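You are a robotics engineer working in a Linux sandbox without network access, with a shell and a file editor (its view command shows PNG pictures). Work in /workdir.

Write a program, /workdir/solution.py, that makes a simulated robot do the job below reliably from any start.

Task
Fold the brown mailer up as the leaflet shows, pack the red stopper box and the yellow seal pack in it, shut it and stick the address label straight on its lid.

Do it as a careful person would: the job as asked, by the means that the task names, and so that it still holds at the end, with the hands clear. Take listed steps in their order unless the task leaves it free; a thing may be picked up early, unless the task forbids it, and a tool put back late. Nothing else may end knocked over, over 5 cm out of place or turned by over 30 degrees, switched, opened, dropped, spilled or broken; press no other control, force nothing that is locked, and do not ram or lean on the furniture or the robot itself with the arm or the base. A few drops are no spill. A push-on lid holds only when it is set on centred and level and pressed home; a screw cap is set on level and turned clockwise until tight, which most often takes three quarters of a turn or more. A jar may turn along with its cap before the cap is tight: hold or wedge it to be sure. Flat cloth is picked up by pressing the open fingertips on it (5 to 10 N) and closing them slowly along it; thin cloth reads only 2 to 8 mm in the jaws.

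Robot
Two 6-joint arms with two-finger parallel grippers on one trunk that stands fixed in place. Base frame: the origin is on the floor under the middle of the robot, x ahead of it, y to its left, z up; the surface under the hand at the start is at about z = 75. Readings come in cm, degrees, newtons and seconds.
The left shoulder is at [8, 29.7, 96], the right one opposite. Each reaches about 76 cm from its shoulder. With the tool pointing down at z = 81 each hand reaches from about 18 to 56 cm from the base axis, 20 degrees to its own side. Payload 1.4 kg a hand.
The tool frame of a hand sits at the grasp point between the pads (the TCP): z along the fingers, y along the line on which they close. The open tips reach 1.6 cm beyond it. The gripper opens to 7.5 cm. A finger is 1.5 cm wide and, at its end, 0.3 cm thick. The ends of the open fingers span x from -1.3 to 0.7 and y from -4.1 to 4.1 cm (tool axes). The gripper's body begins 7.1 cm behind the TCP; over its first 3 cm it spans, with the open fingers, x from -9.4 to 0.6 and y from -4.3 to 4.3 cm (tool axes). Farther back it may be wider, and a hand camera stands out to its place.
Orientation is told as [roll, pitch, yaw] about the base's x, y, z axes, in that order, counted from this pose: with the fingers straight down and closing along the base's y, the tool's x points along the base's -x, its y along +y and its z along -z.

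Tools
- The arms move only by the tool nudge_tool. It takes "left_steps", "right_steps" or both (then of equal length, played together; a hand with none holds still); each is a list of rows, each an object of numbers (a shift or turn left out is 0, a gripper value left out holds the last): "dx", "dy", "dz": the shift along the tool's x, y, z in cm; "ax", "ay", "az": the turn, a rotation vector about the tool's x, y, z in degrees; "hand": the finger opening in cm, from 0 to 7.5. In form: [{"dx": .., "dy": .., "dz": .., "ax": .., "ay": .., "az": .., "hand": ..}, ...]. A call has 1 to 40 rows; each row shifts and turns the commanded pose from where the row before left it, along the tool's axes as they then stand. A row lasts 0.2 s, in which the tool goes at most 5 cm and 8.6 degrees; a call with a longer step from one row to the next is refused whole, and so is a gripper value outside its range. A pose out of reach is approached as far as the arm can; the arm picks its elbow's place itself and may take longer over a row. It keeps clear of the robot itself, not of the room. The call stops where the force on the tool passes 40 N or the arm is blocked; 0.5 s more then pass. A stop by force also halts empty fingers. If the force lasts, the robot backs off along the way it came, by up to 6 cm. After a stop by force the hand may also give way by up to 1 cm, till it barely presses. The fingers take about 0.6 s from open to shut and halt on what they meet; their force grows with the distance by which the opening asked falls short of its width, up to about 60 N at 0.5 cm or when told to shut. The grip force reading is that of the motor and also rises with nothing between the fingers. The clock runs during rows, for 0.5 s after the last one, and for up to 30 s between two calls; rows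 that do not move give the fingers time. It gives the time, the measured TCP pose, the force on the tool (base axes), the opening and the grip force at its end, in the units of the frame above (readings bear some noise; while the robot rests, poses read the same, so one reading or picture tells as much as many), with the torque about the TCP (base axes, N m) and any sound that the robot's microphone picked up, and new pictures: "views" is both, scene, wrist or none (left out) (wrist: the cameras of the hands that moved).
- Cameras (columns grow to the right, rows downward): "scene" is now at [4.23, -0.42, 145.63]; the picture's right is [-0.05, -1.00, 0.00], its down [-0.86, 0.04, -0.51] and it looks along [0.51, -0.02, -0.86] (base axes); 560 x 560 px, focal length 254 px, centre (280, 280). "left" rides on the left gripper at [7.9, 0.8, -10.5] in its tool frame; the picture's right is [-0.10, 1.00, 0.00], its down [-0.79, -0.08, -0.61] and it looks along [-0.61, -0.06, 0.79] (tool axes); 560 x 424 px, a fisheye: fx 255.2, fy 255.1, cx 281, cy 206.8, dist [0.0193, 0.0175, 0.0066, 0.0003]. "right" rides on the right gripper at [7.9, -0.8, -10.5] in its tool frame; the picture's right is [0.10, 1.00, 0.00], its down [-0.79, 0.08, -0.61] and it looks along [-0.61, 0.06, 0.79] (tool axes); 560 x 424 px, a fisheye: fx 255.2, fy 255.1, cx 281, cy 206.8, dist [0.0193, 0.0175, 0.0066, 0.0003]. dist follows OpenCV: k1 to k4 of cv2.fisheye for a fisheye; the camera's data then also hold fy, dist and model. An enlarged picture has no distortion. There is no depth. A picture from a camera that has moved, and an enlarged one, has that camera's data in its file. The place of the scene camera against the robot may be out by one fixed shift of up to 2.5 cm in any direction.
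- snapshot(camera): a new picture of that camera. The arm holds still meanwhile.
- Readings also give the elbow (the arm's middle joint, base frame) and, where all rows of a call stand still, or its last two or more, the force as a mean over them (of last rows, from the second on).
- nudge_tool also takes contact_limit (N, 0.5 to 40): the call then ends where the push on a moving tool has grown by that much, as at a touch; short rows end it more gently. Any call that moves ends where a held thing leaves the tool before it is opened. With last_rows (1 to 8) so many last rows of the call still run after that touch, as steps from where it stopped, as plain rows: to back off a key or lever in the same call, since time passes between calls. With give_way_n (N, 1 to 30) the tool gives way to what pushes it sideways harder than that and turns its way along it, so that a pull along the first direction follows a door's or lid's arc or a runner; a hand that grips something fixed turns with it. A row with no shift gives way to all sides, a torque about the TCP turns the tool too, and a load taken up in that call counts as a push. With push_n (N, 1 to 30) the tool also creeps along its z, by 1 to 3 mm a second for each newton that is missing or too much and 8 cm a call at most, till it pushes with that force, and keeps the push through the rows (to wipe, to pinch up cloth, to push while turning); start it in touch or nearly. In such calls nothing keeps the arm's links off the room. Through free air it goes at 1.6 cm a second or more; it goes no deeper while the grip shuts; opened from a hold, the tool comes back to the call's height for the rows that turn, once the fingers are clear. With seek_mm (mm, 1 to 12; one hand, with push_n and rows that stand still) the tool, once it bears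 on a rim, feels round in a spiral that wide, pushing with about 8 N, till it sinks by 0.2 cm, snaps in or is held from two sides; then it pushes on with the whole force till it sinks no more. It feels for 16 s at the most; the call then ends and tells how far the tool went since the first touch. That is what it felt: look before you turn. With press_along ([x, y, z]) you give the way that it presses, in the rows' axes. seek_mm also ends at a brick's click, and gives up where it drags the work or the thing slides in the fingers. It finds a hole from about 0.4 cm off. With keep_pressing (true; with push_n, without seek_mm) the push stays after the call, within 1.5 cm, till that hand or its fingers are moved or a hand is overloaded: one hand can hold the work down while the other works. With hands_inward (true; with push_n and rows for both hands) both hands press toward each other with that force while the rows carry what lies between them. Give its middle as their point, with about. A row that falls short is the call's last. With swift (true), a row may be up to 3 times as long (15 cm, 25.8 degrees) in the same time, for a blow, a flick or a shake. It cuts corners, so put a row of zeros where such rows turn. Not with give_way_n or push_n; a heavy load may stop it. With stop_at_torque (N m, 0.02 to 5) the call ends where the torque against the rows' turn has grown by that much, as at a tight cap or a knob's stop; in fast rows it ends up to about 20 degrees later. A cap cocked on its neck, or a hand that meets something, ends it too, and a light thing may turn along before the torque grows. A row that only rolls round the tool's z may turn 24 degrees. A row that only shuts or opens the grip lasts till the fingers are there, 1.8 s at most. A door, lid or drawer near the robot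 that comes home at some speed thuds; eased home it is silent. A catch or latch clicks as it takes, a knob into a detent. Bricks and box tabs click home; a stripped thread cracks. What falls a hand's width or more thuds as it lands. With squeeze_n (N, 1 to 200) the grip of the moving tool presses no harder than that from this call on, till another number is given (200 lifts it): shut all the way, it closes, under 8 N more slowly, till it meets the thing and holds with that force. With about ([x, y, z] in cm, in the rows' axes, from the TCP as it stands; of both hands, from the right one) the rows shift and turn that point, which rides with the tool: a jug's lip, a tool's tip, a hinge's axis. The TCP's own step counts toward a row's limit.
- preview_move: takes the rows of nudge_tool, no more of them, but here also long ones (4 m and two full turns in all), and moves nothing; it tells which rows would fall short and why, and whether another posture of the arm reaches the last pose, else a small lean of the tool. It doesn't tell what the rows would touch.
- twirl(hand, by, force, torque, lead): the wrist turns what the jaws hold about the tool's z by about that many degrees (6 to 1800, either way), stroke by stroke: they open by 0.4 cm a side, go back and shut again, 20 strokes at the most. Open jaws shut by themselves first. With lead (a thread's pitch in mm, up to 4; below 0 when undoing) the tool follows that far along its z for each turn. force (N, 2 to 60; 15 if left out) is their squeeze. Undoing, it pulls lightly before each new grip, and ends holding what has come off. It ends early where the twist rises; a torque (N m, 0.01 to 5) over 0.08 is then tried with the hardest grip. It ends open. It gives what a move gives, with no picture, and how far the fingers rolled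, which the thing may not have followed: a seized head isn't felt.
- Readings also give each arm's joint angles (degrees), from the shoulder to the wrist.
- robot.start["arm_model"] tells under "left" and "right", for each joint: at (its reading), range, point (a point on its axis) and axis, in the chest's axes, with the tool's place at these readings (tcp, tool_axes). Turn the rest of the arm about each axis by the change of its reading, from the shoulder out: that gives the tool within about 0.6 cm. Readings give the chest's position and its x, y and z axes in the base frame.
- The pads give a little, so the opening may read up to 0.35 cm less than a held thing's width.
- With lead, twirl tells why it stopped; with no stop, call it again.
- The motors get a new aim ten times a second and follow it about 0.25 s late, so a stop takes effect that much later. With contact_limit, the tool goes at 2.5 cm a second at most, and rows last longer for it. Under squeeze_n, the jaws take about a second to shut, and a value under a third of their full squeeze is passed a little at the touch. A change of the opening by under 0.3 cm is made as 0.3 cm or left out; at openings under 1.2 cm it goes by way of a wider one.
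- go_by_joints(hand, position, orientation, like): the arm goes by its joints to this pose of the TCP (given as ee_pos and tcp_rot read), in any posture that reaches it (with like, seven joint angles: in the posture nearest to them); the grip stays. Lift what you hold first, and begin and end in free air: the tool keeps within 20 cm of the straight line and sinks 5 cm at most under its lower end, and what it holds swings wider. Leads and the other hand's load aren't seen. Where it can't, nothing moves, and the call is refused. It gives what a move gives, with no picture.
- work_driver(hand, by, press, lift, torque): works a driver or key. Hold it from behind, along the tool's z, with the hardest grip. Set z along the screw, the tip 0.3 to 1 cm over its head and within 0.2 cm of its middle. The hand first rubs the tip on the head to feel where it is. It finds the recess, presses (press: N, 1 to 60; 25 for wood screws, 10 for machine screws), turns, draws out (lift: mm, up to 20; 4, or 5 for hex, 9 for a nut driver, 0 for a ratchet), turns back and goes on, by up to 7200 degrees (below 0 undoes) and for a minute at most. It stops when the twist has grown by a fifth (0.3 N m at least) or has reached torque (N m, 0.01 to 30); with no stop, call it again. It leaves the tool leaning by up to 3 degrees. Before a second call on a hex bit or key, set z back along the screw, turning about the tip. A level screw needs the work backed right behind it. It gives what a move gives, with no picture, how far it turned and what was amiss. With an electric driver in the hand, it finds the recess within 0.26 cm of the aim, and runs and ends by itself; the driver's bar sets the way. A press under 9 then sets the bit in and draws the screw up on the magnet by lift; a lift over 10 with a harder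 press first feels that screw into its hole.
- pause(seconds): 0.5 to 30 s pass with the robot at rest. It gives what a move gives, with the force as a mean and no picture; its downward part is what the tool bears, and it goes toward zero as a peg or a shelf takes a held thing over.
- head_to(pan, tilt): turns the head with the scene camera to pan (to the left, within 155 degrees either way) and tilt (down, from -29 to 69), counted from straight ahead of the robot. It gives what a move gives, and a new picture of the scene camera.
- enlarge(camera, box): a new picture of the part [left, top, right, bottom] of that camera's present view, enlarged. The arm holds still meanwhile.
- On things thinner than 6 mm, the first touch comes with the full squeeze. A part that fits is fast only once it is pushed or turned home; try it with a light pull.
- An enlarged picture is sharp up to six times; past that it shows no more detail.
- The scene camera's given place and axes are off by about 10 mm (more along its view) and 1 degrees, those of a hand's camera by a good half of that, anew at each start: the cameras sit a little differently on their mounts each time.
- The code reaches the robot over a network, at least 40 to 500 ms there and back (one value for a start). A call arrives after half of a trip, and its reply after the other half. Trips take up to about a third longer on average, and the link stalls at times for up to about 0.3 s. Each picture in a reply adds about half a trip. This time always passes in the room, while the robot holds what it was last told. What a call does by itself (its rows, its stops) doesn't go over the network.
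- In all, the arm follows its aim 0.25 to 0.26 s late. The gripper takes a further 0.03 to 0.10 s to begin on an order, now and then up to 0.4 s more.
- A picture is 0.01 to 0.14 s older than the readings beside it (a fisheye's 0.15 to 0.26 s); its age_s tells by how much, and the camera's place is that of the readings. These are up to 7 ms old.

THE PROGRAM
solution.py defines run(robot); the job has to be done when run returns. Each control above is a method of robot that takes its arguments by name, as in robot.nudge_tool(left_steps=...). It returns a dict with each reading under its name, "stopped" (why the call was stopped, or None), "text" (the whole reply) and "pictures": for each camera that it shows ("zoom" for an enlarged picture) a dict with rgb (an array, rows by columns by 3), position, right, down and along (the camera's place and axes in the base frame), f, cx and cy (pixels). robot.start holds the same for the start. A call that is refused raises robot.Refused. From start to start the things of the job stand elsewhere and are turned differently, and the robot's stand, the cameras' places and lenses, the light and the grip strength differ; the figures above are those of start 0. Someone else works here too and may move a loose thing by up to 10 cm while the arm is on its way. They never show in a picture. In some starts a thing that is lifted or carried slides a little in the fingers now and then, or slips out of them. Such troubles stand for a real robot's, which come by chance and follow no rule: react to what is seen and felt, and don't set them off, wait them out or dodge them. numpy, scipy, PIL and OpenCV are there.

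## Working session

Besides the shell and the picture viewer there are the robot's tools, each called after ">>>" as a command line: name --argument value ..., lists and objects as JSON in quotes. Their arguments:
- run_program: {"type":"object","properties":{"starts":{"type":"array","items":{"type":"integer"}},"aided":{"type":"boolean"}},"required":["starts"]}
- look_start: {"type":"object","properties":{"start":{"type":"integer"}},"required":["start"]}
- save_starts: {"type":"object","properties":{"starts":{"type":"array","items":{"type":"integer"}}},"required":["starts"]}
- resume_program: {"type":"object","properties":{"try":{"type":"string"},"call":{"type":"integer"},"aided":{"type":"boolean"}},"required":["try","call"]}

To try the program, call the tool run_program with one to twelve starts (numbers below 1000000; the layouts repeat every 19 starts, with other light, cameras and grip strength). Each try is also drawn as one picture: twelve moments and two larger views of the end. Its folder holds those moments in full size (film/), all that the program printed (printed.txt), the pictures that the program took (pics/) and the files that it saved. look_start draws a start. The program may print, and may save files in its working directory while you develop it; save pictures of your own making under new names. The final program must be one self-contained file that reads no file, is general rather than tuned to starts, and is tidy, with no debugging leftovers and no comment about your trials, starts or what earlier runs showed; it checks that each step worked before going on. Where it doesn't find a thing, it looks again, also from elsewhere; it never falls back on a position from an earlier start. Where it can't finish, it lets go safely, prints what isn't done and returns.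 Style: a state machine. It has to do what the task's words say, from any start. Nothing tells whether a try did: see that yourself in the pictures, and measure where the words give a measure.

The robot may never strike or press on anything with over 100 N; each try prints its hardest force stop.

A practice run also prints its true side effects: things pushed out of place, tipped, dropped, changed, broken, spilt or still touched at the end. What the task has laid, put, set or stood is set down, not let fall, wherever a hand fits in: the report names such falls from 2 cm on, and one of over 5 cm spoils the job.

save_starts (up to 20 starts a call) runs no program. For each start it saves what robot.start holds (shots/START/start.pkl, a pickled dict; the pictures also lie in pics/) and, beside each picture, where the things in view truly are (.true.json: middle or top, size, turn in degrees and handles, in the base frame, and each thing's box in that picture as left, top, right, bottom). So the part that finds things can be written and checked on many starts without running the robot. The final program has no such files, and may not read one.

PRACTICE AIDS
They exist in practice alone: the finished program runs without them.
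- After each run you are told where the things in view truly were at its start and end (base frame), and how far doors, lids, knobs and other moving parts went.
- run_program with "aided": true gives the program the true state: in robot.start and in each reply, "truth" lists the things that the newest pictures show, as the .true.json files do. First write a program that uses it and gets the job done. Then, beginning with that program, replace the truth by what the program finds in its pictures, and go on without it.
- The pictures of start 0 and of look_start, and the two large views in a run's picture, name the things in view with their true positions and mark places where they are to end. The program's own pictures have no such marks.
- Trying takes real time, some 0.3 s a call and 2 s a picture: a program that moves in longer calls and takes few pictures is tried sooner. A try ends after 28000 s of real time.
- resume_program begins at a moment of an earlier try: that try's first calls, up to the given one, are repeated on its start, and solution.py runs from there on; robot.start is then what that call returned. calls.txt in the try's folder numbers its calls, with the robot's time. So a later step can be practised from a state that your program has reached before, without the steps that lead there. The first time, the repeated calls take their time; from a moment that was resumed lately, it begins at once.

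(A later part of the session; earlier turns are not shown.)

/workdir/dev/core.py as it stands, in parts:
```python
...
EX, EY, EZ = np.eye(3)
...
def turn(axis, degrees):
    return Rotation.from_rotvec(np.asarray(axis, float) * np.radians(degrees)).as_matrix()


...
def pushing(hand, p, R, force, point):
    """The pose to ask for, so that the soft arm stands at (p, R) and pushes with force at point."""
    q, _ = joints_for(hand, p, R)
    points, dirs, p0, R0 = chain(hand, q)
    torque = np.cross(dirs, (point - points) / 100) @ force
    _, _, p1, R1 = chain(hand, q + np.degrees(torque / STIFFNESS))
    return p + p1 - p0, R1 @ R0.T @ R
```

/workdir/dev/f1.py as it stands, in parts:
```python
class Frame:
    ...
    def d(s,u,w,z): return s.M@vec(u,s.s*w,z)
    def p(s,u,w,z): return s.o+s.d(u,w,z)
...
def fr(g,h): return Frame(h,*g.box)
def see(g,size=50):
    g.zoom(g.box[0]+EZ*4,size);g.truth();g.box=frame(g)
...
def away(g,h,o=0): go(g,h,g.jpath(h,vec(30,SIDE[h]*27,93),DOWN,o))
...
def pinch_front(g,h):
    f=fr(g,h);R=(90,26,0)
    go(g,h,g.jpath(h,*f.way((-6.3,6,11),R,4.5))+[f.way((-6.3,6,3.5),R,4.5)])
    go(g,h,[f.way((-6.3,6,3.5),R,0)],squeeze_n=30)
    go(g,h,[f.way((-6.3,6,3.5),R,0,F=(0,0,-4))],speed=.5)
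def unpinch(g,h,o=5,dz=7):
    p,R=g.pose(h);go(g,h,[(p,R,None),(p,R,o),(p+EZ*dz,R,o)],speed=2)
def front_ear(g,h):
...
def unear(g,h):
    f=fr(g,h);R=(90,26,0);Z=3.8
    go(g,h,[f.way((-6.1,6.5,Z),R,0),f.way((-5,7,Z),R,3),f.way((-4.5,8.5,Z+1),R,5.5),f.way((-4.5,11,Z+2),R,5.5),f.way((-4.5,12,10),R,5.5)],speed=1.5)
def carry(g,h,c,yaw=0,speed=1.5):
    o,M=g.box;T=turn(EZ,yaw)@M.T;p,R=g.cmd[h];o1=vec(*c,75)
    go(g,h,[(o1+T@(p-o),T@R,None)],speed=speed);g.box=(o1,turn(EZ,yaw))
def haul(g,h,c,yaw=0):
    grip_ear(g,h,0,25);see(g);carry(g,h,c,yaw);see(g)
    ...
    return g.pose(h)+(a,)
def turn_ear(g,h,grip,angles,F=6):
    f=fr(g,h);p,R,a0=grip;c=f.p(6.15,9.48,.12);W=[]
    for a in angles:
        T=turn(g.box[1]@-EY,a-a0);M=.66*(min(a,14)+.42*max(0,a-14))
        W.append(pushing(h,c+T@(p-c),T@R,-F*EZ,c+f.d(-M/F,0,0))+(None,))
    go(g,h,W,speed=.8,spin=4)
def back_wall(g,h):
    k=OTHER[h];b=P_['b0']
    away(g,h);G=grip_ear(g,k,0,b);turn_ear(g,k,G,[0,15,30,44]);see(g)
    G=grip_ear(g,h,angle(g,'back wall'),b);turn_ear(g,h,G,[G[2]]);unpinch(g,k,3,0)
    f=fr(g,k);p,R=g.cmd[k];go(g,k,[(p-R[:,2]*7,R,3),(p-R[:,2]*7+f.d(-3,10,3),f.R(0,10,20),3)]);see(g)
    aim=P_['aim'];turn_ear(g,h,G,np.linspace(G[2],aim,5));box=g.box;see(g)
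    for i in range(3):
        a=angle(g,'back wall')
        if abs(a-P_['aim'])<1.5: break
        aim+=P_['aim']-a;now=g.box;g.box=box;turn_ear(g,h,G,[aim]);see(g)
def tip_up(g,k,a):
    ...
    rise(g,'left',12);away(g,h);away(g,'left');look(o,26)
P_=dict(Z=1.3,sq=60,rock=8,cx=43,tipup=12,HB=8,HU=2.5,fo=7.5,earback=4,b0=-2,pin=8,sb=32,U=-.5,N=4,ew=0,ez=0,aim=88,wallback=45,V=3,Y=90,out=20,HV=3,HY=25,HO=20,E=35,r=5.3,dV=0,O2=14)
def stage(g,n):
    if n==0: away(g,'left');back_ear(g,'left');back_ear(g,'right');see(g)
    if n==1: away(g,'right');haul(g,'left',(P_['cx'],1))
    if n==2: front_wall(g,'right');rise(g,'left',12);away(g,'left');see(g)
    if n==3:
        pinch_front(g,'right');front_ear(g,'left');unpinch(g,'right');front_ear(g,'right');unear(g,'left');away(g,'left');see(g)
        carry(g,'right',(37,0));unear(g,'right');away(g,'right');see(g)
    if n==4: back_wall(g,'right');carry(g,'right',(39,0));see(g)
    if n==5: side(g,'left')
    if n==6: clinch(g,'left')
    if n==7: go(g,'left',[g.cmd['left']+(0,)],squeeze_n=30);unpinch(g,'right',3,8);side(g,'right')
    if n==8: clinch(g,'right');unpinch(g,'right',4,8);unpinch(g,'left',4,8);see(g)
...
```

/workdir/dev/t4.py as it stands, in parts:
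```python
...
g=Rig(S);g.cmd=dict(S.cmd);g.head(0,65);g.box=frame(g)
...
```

```bash
cd /workdir/dev; cat sim.py t4.py dry.py x1.py lg.sh mont.py rd.py lay.py
```

```text
"""Own rough replica of robot + blank, same call interface as the real robot."""
import mujoco, numpy as np, cv2
from core import *
from guard import body_room,arm_room
T=.25
def prism(name,pts,z0=-T/2,z1=T/2):
    v=[(a/100,b/100,z/100) for a,b in pts for z in (z0,z1)]
    return '<mesh name="%s" vertex="%s"/>'%(name,' '.join('%g %g %g'%p for p in v))
def rect(u0,u1,v0,v1): return [(u0,v0),(u1,v0),(u1,v1),(u0,v1)]
def panels():
    P={}  # name: parent, hinge point(u,v), axis, outline, hinge length
    P['front wall']=('',(-6.15,0),(0,1,0),rect(-13.15,-6.3,-9.5,9.5),19)
    P['back wall']=('',(6.15,0),(0,-1,0),rect(6.3,13.23,-9.5,9.5),19)
    P['lid']=('back wall',(13.23,0),(0,-1,0),rect(13.3,25.24,-8.7,8.7),17.4)
    P['tuck flap']=('lid',(25.24,0),(0,-1,0),[(25.3,-8.25),(29.6,-8.25),(31.1,-7.6),(31.8,-6.05),(31.8,6.05),(31.1,7.6),(29.6,8.25),(25.3,8.25)],16.5)
    for h,s in SIDE.items():
        m=lambda L:[(a,s*b) for a,b in L]
        ear=[(6.8,9.55),(6.5,14.75),(6.8,15.1),(11.4,15.1),(12.8,12.65),(13,9.55)]
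        P[h+' front ear']=('front wall',(-9,s*9.48),(s,0,0),m([(-a,b) for a,b in ear]),6.5)
        P[h+' back ear']=('back wall',(9,s*9.48),(s,0,0),m(ear),6.5)
        P[h+' outer wall']=('',(0,s*9.83),(s,0,0),m(rect(-6.27,6.27,9.9,16.92)),12.3)
        P[h+' wall top']=(h+' outer wall',(0,s*16.92),(s,0,0),m(rect(-5.85,5.85,17.05,17.47)),11.7)
        P[h+' inner wall']=(h+' wall top',(0,s*17.6),(s,0,0),m([(-5.85,17.7),(5.85,17.7),(5.55,24.5),(-5.55,24.5)]),11.7)
        P[h+' lid wing']=('lid',(19,s*8.7),(s,0,0),m([(13.5,8.75),(14.1,10.7),(15.3,12.2),(16.9,13.7),(18.6,14.85),(22.4,14.85),(24.55,8.75)]),11)
    return P
P=panels()
def f3(v,k=100): return ' '.join('%g'%(x/k) for x in v)
class Sim:
    class Refused(Exception): pass
    def __init__(s,c=(36,0),yaw=0,mu=.75,mut=.75,kk=.02,back=14,items=(),extra='',seed=0,err=0,hi=175,load=0):
        s.back=back;s.set=np.zeros(len(P));s.snap=.0;rng=np.random.default_rng(seed);A=[];names=[]
        def body(n):
            par,hp,ax,out,L=P[n];pp=P[par][1] if par else (0,0);id=n.replace(' ','_')
            A.append(prism(id,[(a-hp[0],b-hp[1]) for a,b in out]))
            top=115 if ('wall top' in n or 'inner' in n) else hi
            return '<body name="%s" pos="%s"><joint name="%s" axis="%s" stiffness="%g" damping="%g" armature="2e-5" range="-90 %g"/><geom class="card" type="mesh" mesh="%s"/>%s</body>'%(id,f3((hp[0]-pp[0],hp[1]-pp[1],0)),id,f3(ax,1),kk*L,kk*L*.02,top,id,''.join(body(k) for k in P if P[k][0]==n)+('<site name="%stab" pos="%s"/>'%(n.split()[0],f3((0,SIDE[n.split()[0]]*7.05,0)))+''.join('<geom class="card" type="box" pos="%s" size="%s"/>'%(f3((k*3.25,SIDE[n.split()[0]]*6.7,0)),f3((1.15,.5,T/2))) for k in (1,-1)) if 'inner' in n else ''))
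        blank='<body name="blank" pos="%s" euler="0 0 %g"><freejoint/>%s%s</body>'%(f3((c[0],c[1],75.125)),yaw,''.join('<geom class="card" type="box" pos="%s" size="%s"/>'%(f3((u,v,0)),f3((a,b,T/2))) for u,v,a,b in [(0,0,6.15,8.85)]+[(u,k*v,a,b) for k in (1,-1) for u,v,a,b in ((0,9.55,6.15,.2),(0,9.1,1.95,.25),(5.325,9.1,.825,.25),(-5.325,9.1,.825,.25))]),''.join(body(k) for k in P if P[k][0]=='')+''.join('<site name="%sslot" pos="%s"/>'%(h,f3((0,sg*9.15,.04))) for h,sg in SIDE.items()))
        arms='';act='';eq=''.join('<connect site1="%stab" site2="%sslot" active="false" solref=".01 1"/>'%(h,h) for h in SIDE)
        sec=[(1.6,-.5,.5,.15),(1.5,-.68,.6,.26),(-1.2,-3.4,.6,.75),(-5.9,-8.1,.6,2.8),(-7.1,-9.3,.6,2.8)]
        for sg in (1,-1):
            for nm,idx in (('a',(0,1,2)),('b',(2,3,4))):
                v=[(x,sg*y,sec[i][0]) for i in idx for x in sec[i][1:3] for y in ((.04,.04+sec[i][3]) if i==0 else (0,sec[i][3]))]
                A.append('<mesh name="f%s%d" vertex="%s"/>'%(nm,sg+1,' '.join(f3(p) for p in v)))
        for h,sg in SIDE.items():
            steps=((6,30*sg,96),(2,0,0),(0,0,26.4),(-6,0,24.5),(0,0,7.4),(0,0,0));hs=(-sg*EZ,EY,EY,EY,-sg*EX,EY)
            ct='contype="%d" conaffinity="%d"'%((2,5) if sg>0 else (4,3))
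            G=['','<geom type="capsule" fromto="0 0 0.05 0 0 .264" size=".035" %s rgba=".9 .9 .9 1" mass="1"/>'%ct,'<geom type="capsule" fromto="-.06 0 0.02 -.06 0 .245" size=".033" %s rgba=".9 .9 .9 1" mass="1"/>'%ct,'<geom type="capsule" fromto="0 0 0 0 0 .074" size=".038" %s rgba=".3 .3 .3 1" mass=".4"/>'%ct,'','']
            x=''
            for i in range(6):
                x+='<body name="%s%d" pos="%s" gravcomp="1"><inertial pos="0 0 %g" mass="%g" diaginertia=".002 .002 .002"/><joint name="%s%d" axis="%s" armature="%g" damping="%g" frictionloss="%g"/>%s'%(h,i,f3(steps[i]),(0,.13,.12,.04,0,0)[i],(.3,1.2,1,.4,.3,.1)[i],h,i,f3(hs[i],1),.03 if i<3 else .003,6 if i<3 else .7,.45 if i<3 else .06,G[i])
                act+='<position joint="%s%d" kp="%g"/>'%(h,i,STIFFNESS[i])
            R=axes(-sg*EY,EX)@from_rotvec(rng.normal(0,1,3)*2*err);q=Rotation.from_matrix(R).as_quat(scalar_first=True)
            col='rgba="%s 1"'%('.35 .35 .55' if sg>0 else '.35 .5 .35')
            x+='<body name="%s" pos="%s" quat="%s" gravcomp="1">'%(h,f3(vec(4.4,-16.63*sg,0)+rng.normal(0,1,3)*.15*err),f3(q,1))
            x+='<geom name="%s body" type="box" pos="%s" size="%s" mass=".3" %s %s/>'%(h,f3((-4.4,0,-8.4)),f3((5,4.3,1.3)),ct,col)
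            x+='<geom name="%s motor" type="capsule" fromto="%s %s" size=".03" mass=".3" %s %s/>'%(h,f3((-4.4,0,-11)),f3((-4.4,0,-17)),ct,col)
            x+='<geom name="%s stalk" type="capsule" fromto="%s %s" size=".007" mass=".01" %s %s/>'%(h,f3((0,0,-11)),f3((8.5,.8*sg,-11.5)),ct,col)
            x+='<geom name="%s cam" type="box" pos="%s" euler="0 -37 0" size="%s" mass=".03" %s %s/>'%(h,f3((8.7,.8*sg,-11.5)),f3((1.8,1.8,1.5)),ct,col)
            for k in (1,-1):
                x+='<body gravcomp="1"><joint name="%sf%d" type="slide" axis="0 %d 0" range="0 .0375" damping="300" armature="1"/>'%(h,k+1,k)+''.join('<geom name="%s finger%s%d" type="mesh" mesh="f%s%d" mass=".03" friction="%g .003 .0001" condim="4" priority="1" %s %s/>'%(h,n,k+1,n,k+1,mu,ct,col) for n in 'ab')+'</body>'
            arms+=x+'</body>'*7
            act+='<position joint="%sf2" kp="48000" forcerange="-120 120"/>'%h
            eq+='<joint joint1="%sf0" joint2="%sf2" solref=".004 1"/>'%(h,h)
        xml='''<mujoco><option timestep="0.001" cone="elliptic" impratio="10" integrator="implicitfast"/><default><geom solref=".004 1" solimp=".98 .995 .001" friction="%g"/><default class="card"><geom density="%g" rgba=".8 .6 .35 1"/></default></default><asset>%s</asset><worldbody><geom name="table" type="plane" pos="0 0 .75" size="1 1 .1" rgba=".6 .6 .62 1"/>%s%s%s</worldbody><equality>%s</equality><actuator>%s</actuator></mujoco>'''%(mut,160,''.join(A),blank,arms,extra,eq,act)
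        s.m=m=mujoco.MjModel.from_xml_string(xml);s.d=d=mujoco.MjData(m)
        m.body_mass[m.body('blank').id]+=load
        s.adr=np.array([m.joint(n.replace(' ','_')).qposadr[0] for n in P])
        s.j={h:np.array([m.joint('%s%d'%(h,i)).qposadr[0] for i in range(6)]) for h in SIDE}
        s.a={'left':0,'right':7};s.cmd={};s.open={};s.frames=[];s.film=0;s.touch={};s.view=dict(az=200,el=35,size=50)
        for h,sg in SIDE.items(): s.put(h,vec(28,25*sg,97),DOWN,7.5)
        s.start=s.reply()
    def put(s,h,p,R,o):
        q=np.radians(joints_for(h,p,R)[0]);d=s.d;d.qpos[s.j[h]]=q;d.ctrl[s.a[h]:s.a[h]+7]=np.r_[q,o/200]
        for k in (0,2): d.qpos[s.m.joint('%sf%d'%(h,k)).qposadr[0]]=o/200
        s.cmd[h]=(p,R);s.open[h]=o;mujoco.mj_forward(s.m,d)
    def fold(s,**k):
        for n,a in k.items():
            for i,name in enumerate(P):
                if name.endswith(n.replace('_',' ')): s.d.qpos[s.adr[i]]=np.radians(a[0] if type(a)==tuple else a);s.set[i]=s.m.qpos_spring[s.adr[i]]=np.radians(a[1] if type(a)==tuple else a)
        mujoco.mj_forward(s.m,s.d);s.start=s.reply()
    def run(s,t,to=None):
        m,d=s.m,s.d;n=max(1,int(round(t/.02)));c0=d.ctrl.copy();y=np.radians(s.back)
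        for i in range(n):
            if to is not None:
                d.ctrl[:]=c0+(to-c0)*(i+1)/n
            mujoco.mj_step(m,d,20)
            q=d.qpos[s.adr];r0=m.qpos_spring[s.adr];ex=np.maximum(0,np.abs(q-r0)-y-s.set*.724)*.58;m.qpos_spring[s.adr]=r0+np.sign(q-r0)*ex;s.set+=ex
            for k,(h,sg) in enumerate(SIDE.items()):
                if not d.eq_active[k] and np.linalg.norm(d.site(h+'tab').xpos-d.site(h+'slot').xpos)<s.snap/100: d.eq_active[k]=1;s.touch['CLICK',h]=1
            if i%5==0:
                f=np.zeros(6)
                for k in range(d.ncon):
                    c=d.contact[k];a,b=[m.geom(g).name or m.body(m.geom_bodyid[g]).name for g in c.geom]
                    if any(m.geom_contype[g]>1 for g in c.geom):
                        mujoco.mj_contactForce(m,d,k,f);key=tuple(sorted(x[:-1] if 'finger' in x else x for x in (a,b)));s.touch[key]=max(s.touch.get(key,0),f[0])
    def reply(s):
        d=s.d;r={'time':round(d.time,1),'stopped':None,'text':'','pictures':{}}
        for h in SIDE:
            q=np.degrees(d.qpos[s.j[h]]);pts,dirs,p,R=chain(h,q)
            J=np.c_[np.cross(dirs,(p-pts)/100),dirs];w=np.linalg.lstsq(J,STIFFNESS*(np.radians(q)-d.ctrl[s.a[h]:s.a[h]+6]),rcond=None)[0]
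            r.update({h+'_ee_pos':list(np.round(p,2)),h+'_tcp_rot':list(to_rpy(R)),h+'_ft_force':np.round(w[:3],1).tolist(),h+'_moment':np.round(w[3:],2).tolist(),h+'_opening':round(200*d.joint(h+'f2').qpos[0],2),h+'_grasp_force':0})
        b=d.body('blank');R=b.xmat.reshape(3,3)
        r['truth']=[dict(name='brown mailer',centre=np.round(b.xpos*100,1).tolist(),yaw=round(np.degrees(np.arctan2(R[1,0],R[0,0]))-90),tilt=round(np.degrees(np.arccos(min(1,R[2,2])))))]+[dict(name='brown mailer '+n,now=np.degrees(d.qpos[a])) for n,a in zip(P,s.adr)]
        return r
    def nudge_tool(s,left_steps=None,right_steps=None,squeeze_n=None,**k):
        rows={h:r for h,r in (('left',left_steps),('right',right_steps)) if r};short={}
        if squeeze_n:
            for h in rows: s.m.actuator_forcerange[s.a[h]+6]=np.array([-2,2])*min(60,squeeze_n)
        for i in range(len(next(iter(rows.values())))):
            to=s.d.ctrl.copy();t=.2
            for h,rr in rows.items():
                w=rr[i];p,R=s.cmd[h];dp=vec(*[w.get(k,0) for k in ('dx','dy','dz')]);dr=vec(*[w.get(k,0) for k in ('ax','ay','az')])
                if np.linalg.norm(dp)>5 or np.linalg.norm(dr)>8.6: raise s.Refused('long row')
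                p=p+R@dp;R=R@from_rotvec(dr);q,room=joints_for(h,p,R)
                if room<-2: short[h+' hand out of reach']=(np.round(p,1).tolist(),np.round(q).tolist());continue
                s.cmd[h]=(p,R);to[s.a[h]:s.a[h]+6]=np.radians(q)
                if 'hand' in w:
                    o=w['hand']
                    if o!=s.open[h] and not dp.any() and not dr.any(): t=.8
                    s.open[h]=o;s.d.ctrl[s.a[h]+6]=to[s.a[h]+6]=o/200 if o>0 else -.002
            if i%2==0 or i==len(rr)-1:
                for h in rows:
                    d,k=body_room(h,*s.cmd[h])
                    if d<0: key=('!GUARD '+h,'-'.join(k));s.touch[key]=max(s.touch.get(key,0),-d*10+.3)
                d,k=arm_room(s.cmd['left'],s.cmd['right'],s.open['left'],s.open['right'])
                if d<2: key=('!ARMS','-'.join(k));s.touch[key]=max(s.touch.get(key,0),(2-d)*10+.3)
            s.run(t,to)
            if s.film and i%s.film==0: s.shot()
            if short: break
        s.run(.5);r=s.reply();r.update(short);return r
    def pause(s,seconds): s.run(seconds);return s.reply()
    def head_to(s,**k):
        r=s.reply();r['pictures']['scene']=dict(position=vec(4,0,146),right=-EY,down=vec(-.86,0,-.51),along=vec(.51,0,-.86),f=250,cx=280,cy=280);return r
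    def enlarge(s,**k): s.shot();return s.reply()
    def draw(s,az=200,el=35,size=50,at=None,n=330):
        m,d=s.m,s.d;c=(d.body('blank').xpos*100+EZ*6) if at is None else np.array(at,float)
        a,e=np.radians([az,el]);w=-vec(np.cos(a)*np.cos(e),np.sin(a)*np.cos(e),np.sin(e));r=unit(np.cross(w,EZ));dn=np.cross(w,r)
        D=150;g=(np.arange(n)/n-.5)*size/D;V=w+g[None,:,None]*r+g[:,None,None]*dn;V=V.reshape(-1,3);V/=np.linalg.norm(V,axis=1)[:,None]
        gid=np.zeros(n*n,np.int32);dist=np.zeros(n*n);N=np.zeros(n*n*3)
        mujoco.mj_multiRay(m,d,(c-w*D)/100,V.ravel(),None,1,-1,gid,dist,N,n*n,10)
        sh=.55+.45*np.abs(N.reshape(-1,3)@unit(vec(-.3,.45,.85)));im=(m.geom_rgba[gid,:3]*sh[:,None]*255).reshape(n,n,3);G=gid.reshape(n,n)
        im[(G!=np.roll(G,1,0))|(G!=np.roll(G,1,1))]*=.55
        return np.ascontiguousarray(im.astype(np.uint8))
    def shot(s,label='',**k):
        im=s.draw(**{**s.view,**k});cv2.putText(im,'%.1f %s'%(s.d.time,label),(3,12),0,.42,(255,255,0));s.frames.append(im)
    def sheet(s,cols=4,sl=slice(None),out='/tmp/a.png'):
        F=s.frames[sl];F=F+[np.zeros_like(F[0])]*(-len(F)%cols)
        cv2.imwrite(out,np.vstack([np.hstack(F[i:i+cols]) for i in range(0,len(F),cols)])[:,:,::-1])
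    def state(s):
        import copy
        return dict(qpos=s.d.qpos.copy(),ctrl=s.d.ctrl.copy(),eq=s.d.eq_active.copy(),spring=s.m.qpos_spring.copy(),set=s.set.copy(),cmd=dict(s.cmd),open=dict(s.open),fr=s.m.actuator_forcerange.copy(),t=s.d.time)
    def restore(s,a):
        s.d.qpos[:]=a['qpos'];s.d.qvel[:]=0;s.d.ctrl[:]=a['ctrl'];s.d.eq_active[:]=a['eq'];s.m.qpos_spring[:]=a['spring'];s.set=a['set'].copy();s.cmd=dict(a['cmd']);s.open=dict(a['open']);s.m.actuator_forcerange[:]=a['fr'];s.d.time=a['t']
        mujoco.mj_forward(s.m,s.d);s.start=s.reply()
    def touched(s):
        t=', '.join('%s|%s %.0f'%(a,b,f) for (a,b),f in s.touch.items() if f>.2);s.touch={};return t
# t4.py FILE first last [k=v ...]: run stages in the replica, from the saved state of the stage before
import sys,os
from sim import *
exec(open('exp0.py').read());exec(open(sys.argv[1]).read())
O=dict(c=(36,0),yaw=0,tag='a',v=0,cols=4,film=0,az=200,el=35,size=50,sl=slice(None));K={}
for a in sys.argv[4:]:
    k,v=a.split('=');v=v if k=='tag' else eval(v)
    (O if k in O else P_ if k in P_ else K)[k]=v
S=Sim(c=O['c'],yaw=O['yaw'],**K);S.view=dict(az=O['az'],el=O['el'],size=O['size']);S.film=O['film']
first,last=int(sys.argv[2]),int(sys.argv[3])
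if first: S.restore(pickle.load(open('/tmp/st_%s%d.pkl'%(O['tag'],first-1),'rb')))
Rig.note=lambda s,*a:print(*a,'#',S.touched()) if (a[0]=='   T' or O['v']) else None
g=Rig(S);g.cmd=dict(S.cmd);g.head(0,65);g.box=frame(g)
for n in range(first,last+1):
    print('== stage',n,'t %.0f'%S.d.time);stage(g,n);pickle.dump(S.state(),open('/tmp/st_%s%d.pkl'%(O['tag'],n),'wb'))
if S.frames: S.sheet(O['cols'],O['sl'])
import sys
from core import *
from guard import body_room,arm_room
class Dry:
    class Refused(Exception): pass
    def __init__(s,c,yaw,cmd=None):
        s.c,s.yaw=c,yaw;s.cmd=cmd or {h:(vec(30,27*k,93),DOWN) for h,k in SIDE.items()};s.open={h:0 for h in SIDE};s.n=0;s.reset();s.start=s.reply()
    def reset(s): s.worst={'reach':(99,''),'body':(99,''),'arms':(99,'')}
    def low(s,k,d,w):
        if d<s.worst[k][0]: s.worst[k]=(d,'%s@%d'%(w,s.n))
    def reply(s):
        r={'time':0,'stopped':None,'pictures':{'scene':dict(position=vec(4,0,146),right=-EY,down=vec(-.86,0,-.51),along=vec(.51,0,-.86),f=250,cx=280,cy=280)}}
        for h in SIDE: r.update({h+'_ee_pos':s.cmd[h][0],h+'_tcp_rot':to_rpy(s.cmd[h][1]),h+'_ft_force':[0,0,0],h+'_opening':s.open[h]})
        r['truth']=[dict(name='brown mailer',centre=[*s.c,75.1],yaw=s.yaw-90,tilt=0)];return r
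    def nudge_tool(s,left_steps=None,right_steps=None,**k):
        rows={h:r for h,r in (('left',left_steps),('right',right_steps)) if r};s.n+=1;N=len(next(iter(rows.values())))
        for i in range(N):
            for h,rr in rows.items():
                w=rr[i];p,R=s.cmd[h];s.cmd[h]=(p+R@vec(*[w.get(k,0) for k in ('dx','dy','dz')]),R@from_rotvec(vec(*[w.get(k,0) for k in ('ax','ay','az')])));s.open[h]=w.get('hand',s.open[h])
            if i%3==0 or i==N-1:
                for h in rows:
                    q,room=joints_for(h,*s.cmd[h]);m=np.minimum(q-JOINT_LOW,JOINT_HIGH-q);s.low('reach',room,h[0]+(' q%d'%m.argmin() if m.min()==room else ' len'))
                    d,k=body_room(h,*s.cmd[h]);s.low('body',d,h[0]+' '+'-'.join(k))
                d,k=arm_room(s.cmd['left'],s.cmd['right'],s.open['left'],s.open['right']);s.low('arms',d-2,'-'.join(k))
        return s.reply()
    def pause(s,**k):
        if hasattr(s,'g'): o,M=s.g.box;s.c=o[:2];s.yaw=np.degrees(np.arctan2(M[1,0],M[0,0]))
        return s.reply()
    head_to=enlarge=pause
    def report(s):
        t='  '.join('%s %5.1f %-16s'%(k,*v) for k,v in s.worst.items());s.reset();s.n=0;return t
if __name__=='__main__':
    import itertools
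    exec(open('exp0.py').read());exec(open(sys.argv[1]).read());Rig.note=lambda s,*a:None
    K={a.split('=')[0]:eval(a.split('=')[1]) for a in sys.argv[4:]};K={k:v if type(v)==list else [v] for k,v in K.items()}
    for combo in itertools.product(*K.values()):
        O=dict(c=(40,3),yaw=0);O.update(zip(K,combo));P_.update(O);S=Dry(O['c'],O['yaw']);g=Rig(S);g.head(0,65);g.box=frame(g);S.g=g
        for n in range(int(sys.argv[2]),int(sys.argv[3])+1):
            stage(g,n);print(*combo,'| st',n,S.report())
def tips(g,h):
    p,R=g.pose(h);w=g.now[h+'_opening']/2;o,M=g.box;g.note('    tips',*[np.round(M.T@(p+R@vec(0,k*w,1.6)-o),2) for k in (-1,1)])
def xa(g):
    h='right'
    for V,t,b,o,N in ((3,14,9,3.5,7),(3,2,12,5,11),(5,6,20,4,9)):
        f=fr(g,h);g.note('-- lift',V,t,b,o,N)
        go(g,h,g.jpath(h,*f.way((-14.5,V,9),(90,t,b),o,-1))+[f.way((-14.5,V,1.3),(90,t,b),o,-1)])
        go(g,h,[f.way((-14.3,V,0),(90,t,b),o,-1,(0,0,-5)),f.way((-13.15,V,0),(90,t,b),o,-1,(8,0,-11)),f.way((-13.15,V,0),(90,t,b),o,-1,(N,0,-3))],speed=.5);tips(g,h)
        for a in (0,3,7,12,18,26,36):
            u,z=arc(7,a);fu,fz=arc(-N,a,-1.5*min(1,a/7))
            go(g,h,[f.way((-6.15-u,V,z+.3*min(1,a/7)),(90,t,b-.4*a),o,-1,(-fu,0,fz))],speed=.6);tips(g,h);g.zoom(f.p(-11,0,0),24);g.truth()
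            if a>7 and (g.box[1].T@(g.pose(h)[0]-f.p(-6.15-u,V,0)))[0]>o/2+2: break
        rise(g,h,6);see(g)
        if angle(g,'front wall')>8 and angle(g,'front wall')!=90: break
def xb(g):
    h='left';b=32;f=fr(g,h);U=-.5
    def step(z,o,F,sq,w=9.5,t=0):
        go(g,h,[f.way((U,w,z),(0,t,b),o,F=F)],speed=.5,squeeze_n=sq);g.zoom(f.p(0,8,3),22);g.truth()
    go(g,h,[f.way((U,10,z),(0,t,b),o,1,(0,-3,-1)) for z,t,o in ((3.2,0,3.8),(2.6,0,3.2))],speed=.8,squeeze_n=40);see(g,30);f=fr(g,h)
    step(2.6,0,(0,0,1),12,9.2);step(2.6,0,(0,0,2),25);step(2.6,0,(0,0,-2),5);step(1.8,0,(0,0,-8),5);step(1.8,0,(0,0,-8),3)
    p,R=g.pose(h)
    for o in (1.5,2.5,4):
        go(g,h,[(p,R,o)]);g.zoom(f.p(0,8,3),22);g.truth()
    if angle(g,'left inner wall')+angle(g,'left wall top')<172:
        step(1.5,0,(0,0,0),50);step(1.5,0,(0,0,-12),8);go(g,h,[(p,R,4)]);g.zoom(f.p(0,8,3),22);g.truth()
    rise(g,h,9);away(g,h);see(g,26)
#!/bin/bash
# lg.sh RUNPREFIX [from-pattern]
f=$(ls -d /workdir/runs/$1* | head -1)/log.txt
sed -n "/${2:-.}/,\$p" $f | sed 's/left /L/g; s/right /R/g; s/front /f/g; s/back /b/g; s/ wall//g; s/  */ /g; s/\[ /[/g; s/, / /g; s/ room.*//'
import sys,glob
from PIL import Image,ImageDraw
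def mont(files,out='/tmp/a.png',cols=3,size=560):
    rows=(len(files)+cols-1)//cols
    ims=[Image.open(f).convert('RGB') for f in files]
    ims=[i.resize((size,int(size*i.height/i.width)),Image.LANCZOS) for i in ims]
    hh=max(i.height for i in ims)
    W=Image.new('RGB',(cols*size,rows*hh))
    for i,(f,im) in enumerate(zip(files,ims)):
        ImageDraw.Draw(im).text((3,3),f.split('/')[-1][:-4],fill=(255,255,0))
        W.paste(im,(i%cols*size,i//cols*hh))
    W.save(out)
if __name__=='__main__':
    run=sorted(glob.glob('/workdir/runs/%s*'%sys.argv[1]))[0]
    f=sorted(glob.glob(run+'/pics/*%s.png'%sys.argv[2]))
    print(len(f))
    f=eval('f[%s]'%sys.argv[3]) if ',' not in sys.argv[3] else [f[i] for i in eval(sys.argv[3])]
    mont(f,cols=int(sys.argv[4]) if len(sys.argv)>4 else 3,size=int(sys.argv[5]) if len(sys.argv)>5 else 560)
# rd.py RUN calls... : tips of both fingers in the blank's frame
import sys,glob,pickle
from core import *
L=pickle.load(open(glob.glob('/workdir/runs/%s*/log.pkl'%sys.argv[1])[0],'rb'))
L=[(0,0,{})]*L[0][1].get('skip',0)+L
np.set_printoptions(precision=2,suppress=True)
def box(i):
    for j in range(i,-1,-1):
        for t in L[j][2].get('truth',[]):
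            if t['name']=='brown mailer': return vec(*t['centre'][:2],75),turn(EZ,t['yaw']+90)
for a in sys.argv[2:]:
    i=int(a[1:])-1;h={'l':'left','r':'right'}[a[0]];r=L[i][2];o,M=box(i)
    p=np.array(r[h+'_ee_pos']);R=from_rpy(r[h+'_tcp_rot']);w=r[h+'_opening']/2
    print(a,'tips',*[M.T@(p+R@vec(0,k*w,1.6)-o) for k in (-1,1)],'z',M.T@R[:,2],'y',M.T@R[:,1],'F',r[h+'_ft_force'],r[h+'_grasp_force'],[v for k,v in r.items() if 'sound' in k or 'hear' in k])
import json,glob,numpy as np
def layouts():
    out={}
    for s in range(19):
        T={}
        for f in glob.glob('/workdir/shots/%d/pics/*.true.json'%s):
            t=json.load(open(f));t=t if type(t)==list else t.get('things',t)
            for x in t: T[x['name']]=x
        out[s]=T
    return out
```

View /workdir/start0/pics/000_scene.png

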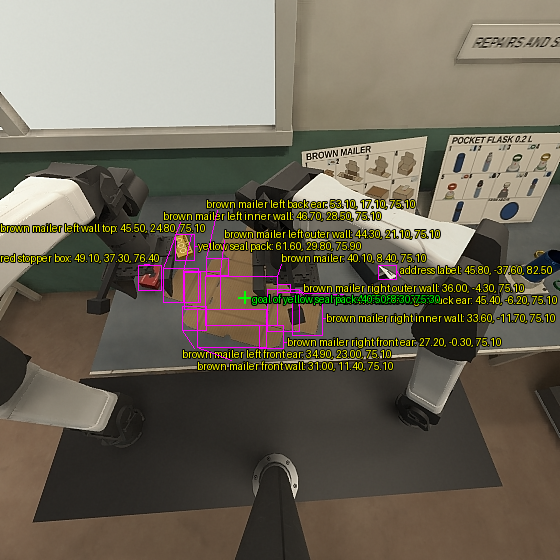

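```bash
cd /workdir/dev; ./lg.sh 023_start28 | cut -c1-220 | tail -40; ls ../runs/023_start28; python mont.py 023_start28 zoom : 4 400
```

```text
 T 54 M [33.8 0.1 75.1] -86.0 0; Rbear 94; Lwall top 100; Linner 18; Louter 90; Lbear 92; Rwall top 1; bwall 87; Llid wing 1; Lfear 1
55 Lt 99.6 at [33.19 7.44 80.34] err [0.89 1.09 0.89] [2.3 -2.1 1.7] F [-0.9 2.4 5.4] o 3.18
 T 56 M [33.8 0.1 75.1] -86.0 0; Linner 52; Rbear 94; Louter 90; Lwall top 100; Lbear 91; Rwall top 1; bwall 87; Llid wing 1; Lfear 1
57 Lt 101.7 at [33.31 8.15 80.11] err [1.21 -0.84 0.91] [-1.9 -2.7 1.4] F [-2.7 -0.4 8.3] o 2.38
 T 58 M [33.8 0.1 75.1] -86.0 0; Linner 69; Louter 90; Rbear 94; Lwall top 94; Lbear 90; Rwall top 1; bwall 87; Llid wing 1; Lfear 1
59 Lt 103.0 at [33.26 8.18 80.22] err [0.9 -0.92 0.77] [-2.3 -2.3 1.4] F [2.0 0.0 1.3] o 2.0
 T 60 M [33.8 0.1 75.1] -86.0 0; Linner 81; Louter 90; Rbear 94; Lwall top 85; Lbear 91; Rwall top 1; bwall 87; Llid wing 1; Lfear 1
61 Lt 104.5 at [33.25 8.27 80.14] err [0. 0. 0.] [0. 0. 0.] F [0.3 -0.8 4.7] o 2.0
 T 62 M [33.8 0.1 75.1] -86.0 0; Linner 82; Louter 90; Rbear 94; Lwall top 84; Lbear 90; Rwall top 1; bwall 87; Llid wing 1; Lfear 1
63 Lt 105.5 at [33.26 8.28 80.15] err [0. 0. 0.] [0. 0. 0.] F [-0.1 1.4 4.7] o 2.0
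 T 64 M [33.8 0.1 75.1] -86.0 0; Linner 82; Louter 90; Rbear 94; Lwall top 84; Lbear 90; Rwall top 1; bwall 87; Llid wing 1; Lfear 1
calls.txt
film
film.png
log.pkl
log.txt
pics
printed.txt
solution.py
6
```

View /tmp/a.png

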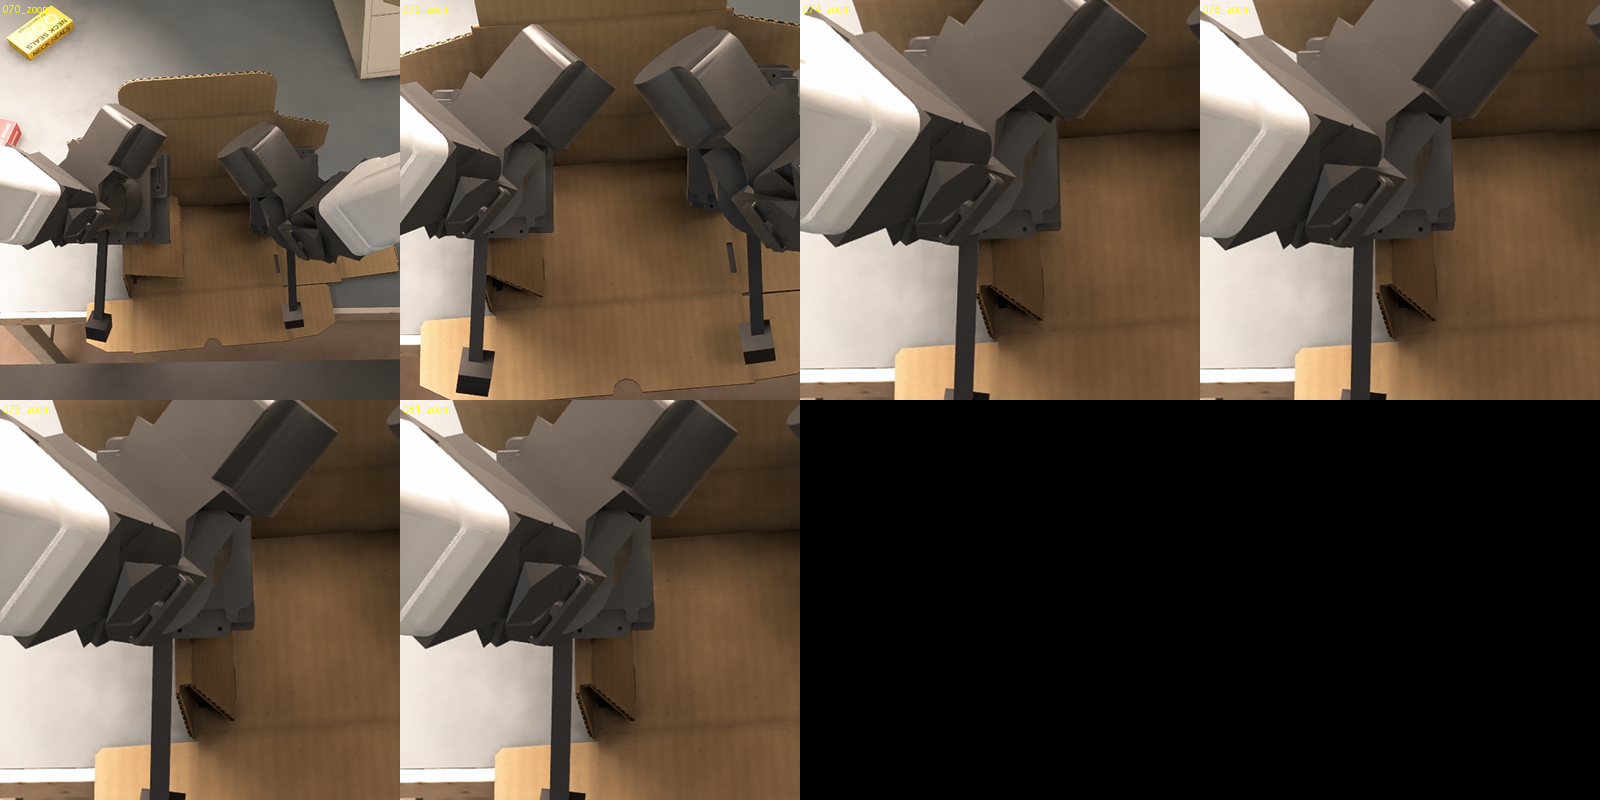

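```bash
cd /workdir/dev; python - <<'E'
s=open('f1.py').read()
s=s.replace('''def turn_ear(g,h,grip,angles,F=6):
    f=fr(g,h);p,R,a0=grip;c=f.p(6.15,9.48,.12);W=[]
    for a in angles:
        T=turn(g.box[1]@-EY,a-a0);M=.66*(min(a,14)+.42*max(0,a-14))
        W.append(pushing(h,c+T@(p-c),T@R,-F*EZ,c+f.d(-M/F,0,0))+(None,))''','''def turn_ear(g,h,grip,angles,F=6,slide=0,drag=0):
    f=fr(g,h);p,R,a0=grip;c=f.p(6.15,9.48,.12);W=[]
    for a,s in zip(angles,np.broadcast_to(slide,len(angles))):
        T=turn(g.box[1]@-EY,a-a0);M=.66*(min(a,14)+.42*max(0,a-14));d=f.d(s,0,0)
        W.append(pushing(h,c+d+T@(p-c),T@R,-F*EZ+f.d(drag,0,0),c+d+f.d(-M/F,0,0))+(None,))''')
s=s.replace('''aim=P_['aim'];turn_ear(g,h,G,np.linspace(G[2],aim,5));box=g.box;see(g)''','''aim=P_['aim'];S=P_['sx']-g.box[0][0];turn_ear(g,h,G,np.linspace(G[2],aim,5),slide=np.linspace(0,S,5),F=P_['bF'],drag=P_['drag']);box=g.box;see(g)''')
s=s.replace('''turn_ear(g,h,G,[aim]);see(g)''','''turn_ear(g,h,G,[aim],slide=S);see(g)''')
s=s.replace('''    if n==3:
        pinch_front(g,'right');front_ear(g,'left');unpinch(g,'right');front_ear(g,'right');unear(g,'left');away(g,'left');see(g)
        carry(g,'right',(37,0));unear(g,'right');away(g,'right');see(g)
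    if n==4: back_wall(g,'right');carry(g,'right',(39,0));see(g)''','''    if n==3:
        away(g,'right');haul(g,'left',(P_['bx'],0));unpinch(g,'left',3,9);away(g,'left')
        pinch_front(g,'right');front_ear(g,'left');unpinch(g,'right');front_ear(g,'right');unear(g,'left');away(g,'left')
        unear(g,'right');away(g,'right');see(g)
    if n==4: back_wall(g,'right')''')
s=s.replace("P_=dict(","P_=dict(sx=40,bx=37,bF=4,drag=1.5,")
open('f1.py','w').write(s)
E
python dry.py f1.py 3 4 c='[(37,0),(39,0),(41,0)]' 2>&1 | tail; python t4.py f1.py 3 8 tag=c 2>&1 | sed 's/left /L/g; s/right /R/g; s/front /f/g; s/back /b/g; s/ wall//g; s/finger/F/g' | cut -c1-260
```

```text
(37, 0) | st 3 reach  23.9 r q3@22           body   5.4 r b-deck@15       arms   2.1 b2-b1@12        
(37, 0) | st 4 reach   9.1 l q3@2            body   6.3 r cam-upper@1     arms   7.9 b2-b1@5         
(39, 0) | st 3 reach  23.9 l q3@20           body   5.4 r b-deck@15       arms   2.1 b2-b1@12        
(39, 0) | st 4 reach   9.1 l q3@2            body   6.3 r cam-upper@1     arms   7.9 b2-b1@5         
(41, 0) | st 3 reach  23.9 r q3@22           body   5.4 l b-deck@10       arms   2.1 b2-b1@12        
(41, 0) | st 4 reach   9.1 l q3@2            body   6.3 r cam-upper@1     arms   7.9 b2-b1@5         
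== stage 3 t 95
   T 5 M [44.6, 0.9, 75.1] -89 0; fwall 87; Lbear 90; Rbear 87 # LFa|left_back_ear 18, LFb|left_back_ear 22
   T 7 M [37.1, 0.1, 75.1] -90 0; fwall 87; lid -1; Lbear 90; Rbear 87 # LFa|left_back_ear 18, LFb|left_back_ear 18
   T 15 M [37.3, -0.1, 75.1] -90 0; fwall 89; Lfear 130; Lbear 88; Rbear 87 # LFa|left_back_ear 17, LFb|left_back_ear 17, front_wall|RFa 10, front_wall|RFb 25, LFa|left_front_ear 6
   T 18 M [37.3, -0.2, 75.1] -90 0; fwall 89; Lfear 180; Lbear 88; Rbear 87 # front_wall|RFa 8, front_wall|RFb 9, LFa|left_front_ear 13, front_wall|LFa 10, front_wall|LFb 8, LFb|left_front_ear 5
   T 22 M [37.3, -0.1, 75.1] -89 0; fwall 90; Lfear 180; Lbear 88; Rfear 132; Rbear 87 # front_wall|LFa 9, front_wall|LFb 7, front_wall|RFa 5, front_wall|RFb 5, LFa|left_front_ear 7, LFb|left_front_ear 5, RFa|right_front_ear 4
   T 25 M [37.3, -0.1, 75.1] -89 0; fwall 90; Lfear 180; Lbear 88; Rfear 180; Rbear 87 # front_wall|LFa 10, front_wall|LFb 8, LFa|left_front_ear 6, LFb|left_front_ear 5, RFa|right_front_ear 14, front_wall|RFa 12, front_wall|RFb 9, RFb|right_front_ear 5
   T 30 M [36.8, 3.1, 75.1] -90 0; fwall 87; Lfear 96; Lbear 88; Rfear 96; Rbear 87 # front_wall|LFa 8, front_wall|LFb 7, front_wall|RFa 11, front_wall|RFb 9, LFa|left_front_ear 6, LFb|left_front_ear 4, RFa|right_front_ear 6, RFb|right_front_ear 5
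== stage 4 t 149
   T 35 M [36.8, 3.0, 75.4] -90 2; fwall 87; bwall 39; lid -2; Lfear 96; Lbear 90; Rfear 96; Rbear 87 # LFa|left_back_ear 8, LFb|left_back_ear 8, front_wall|Lcam 10
   T 41 M [36.8, 3.0, 75.1] -90 0; fwall 87; bwall 41; lid -2; Lfear 96; Lbear 88; Rfear 96; Rbear 90 # front_wall|Lcam 13, LFa|left_back_ear 19, LFb|left_back_ear 18, RFa|right_back_ear 19, RFb|right_back_ear 20, Lcam|left_front_ear 4
   T 43 M [37.9, 2.9, 75.1] -87 0; fwall 87; bwall 87; Lfear 96; Lbear 88; Rfear 96; Rbear 92 # RFa|right_back_ear 25, RFb|right_back_ear 24
== stage 5 t 171
   T 48 M [38.7, 2.8, 75.2] -88 1; fwall 87; bwall 88; Lfear 96; Lbear 88; Louter 11; Lwall top 8; Linner 8; Rfear 96; Rbear 92; Router 1 # RFa|right_back_ear 26, RFb|right_back_ear 22, LFb|left_inner_wall 1, LFa|left_inner_wall 1
   T 50 M [39.3, 2.0, 75.1] -89 0; fwall 87; bwall 87; Lfear 96; Lbear 90; Louter 91; Lwall top 59; Linner 51; Rfear 96; Rbear 93 # RFa|right_back_ear 21, RFb|right_back_ear 19, LFa|left_inner_wall 3, LFb|left_inner_wall 1, LFa|left_outer_wall 9
== stage 6 t 184
   T 52 M [39.2, 2.0, 75.1] -88 0; fwall 87; bwall 87; Lfear 95; Lbear 89; Louter 89; Lwall top 66; Linner 80; Rfear 96; Rbear 93 # RFa|right_back_ear 22, RFb|right_back_ear 22, LFa|left_outer_wall 7, LFa|left_inner_wall 5, LFb|left_outer_wall 5
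   T 54 M [39.3, 2.0, 75.2] -88 1; fwall 86; bwall 87; Lfear 89; Lbear 89; Louter 90; Lwall top 67; Linner 113; Rfear 96; Rbear 93 # RFa|right_back_ear 11, RFb|right_back_ear 10, LFa|left_outer_wall 33, LFb|left_outer_wall 23, LFa|left_inner_wall 54, LFb|left_
   T 56 M [39.2, 2.4, 75.2] -88 0; fwall 87; bwall 87; Lfear 91; Lbear 89; Louter 90; Lwall top 82; Linner 98; Rfear 96; Rbear 93 # RFa|right_back_ear 9, RFb|right_back_ear 10, LFb|left_outer_wall 4, LFb|left_inner_wall 4, LFa|left_outer_wall 1, LFa|left_inner
== stage 7 t 191
   T 63 M [38.8, 2.3, 75.1] -89 0; fwall 86; bwall 80; Lfear 90; Lbear 90; Louter 90; Lwall top 73; Linner 108; Rfear 96; Rbear 87; Router 12; Rwall top 7; Rinner 7 # RFa|right_back_ear 9, RFb|right_back_ear 9, LFa|left_outer_wall 8, LFb|left_outer_wall 15, LF
   T 65 M [38.8, 2.3, 75.1] -89 0; fwall 86; bwall 80; Lfear 90; Lbear 90; Louter 90; Lwall top 72; Linner 108; Rfear 99; Rbear 93; Router 91; Rwall top 60; Rinner 52 # LFa|left_outer_wall 3, LFb|left_outer_wall 14, LFa|left_inner_wall 7, LFb|left_inner_wall 9
== stage 8 t 208
   T 67 M [38.8, 2.3, 75.1] -89 0; fwall 86; bwall 81; Lfear 90; Lbear 90; Louter 90; Lwall top 72; Linner 108; Rfear 96; Rbear 92; Router 90; Rwall top 73; Rinner 74 # LFa|left_outer_wall 3, LFb|left_outer_wall 14, LFa|left_inner_wall 7, LFb|left_inner_wall 8
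   T 69 M [38.8, 2.4, 75.1] -89 0; fwall 86; bwall 81; Lfear 90; Lbear 90; Louter 90; Lwall top 73; Linner 108; Rfear 89; Rbear 89; Router 90; Rwall top 66; Rinner 115 # LFa|left_outer_wall 2, LFb|left_outer_wall 15, LFa|left_inner_wall 7, LFb|left_inner_wall 
   T 71 M [38.8, 2.4, 75.1] -89 0; fwall 87; bwall 81; Lfear 90; Lbear 90; Louter 90; Lwall top 74; Linner 106; Rfear 90; Rbear 90; Router 89; Rwall top 79; Rinner 101 # LFa|left_outer_wall 3, LFb|left_outer_wall 14, LFa|left_inner_wall 8, LFb|left_inner_wall 
   T 74 M [38.8, 2.5, 75.1] -89 0; fwall 87; bwall 81; Lfear 90; Lbear 90; Louter 89; Lwall top 78; Linner 101; Rfear 90; Rbear 90; Router 89; Rwall top 77; Rinner 101 # LFa|left_outer_wall 5, LFb|left_outer_wall 14, LFa|left_inner_wall 8, LFb|left_inner_wall 
```

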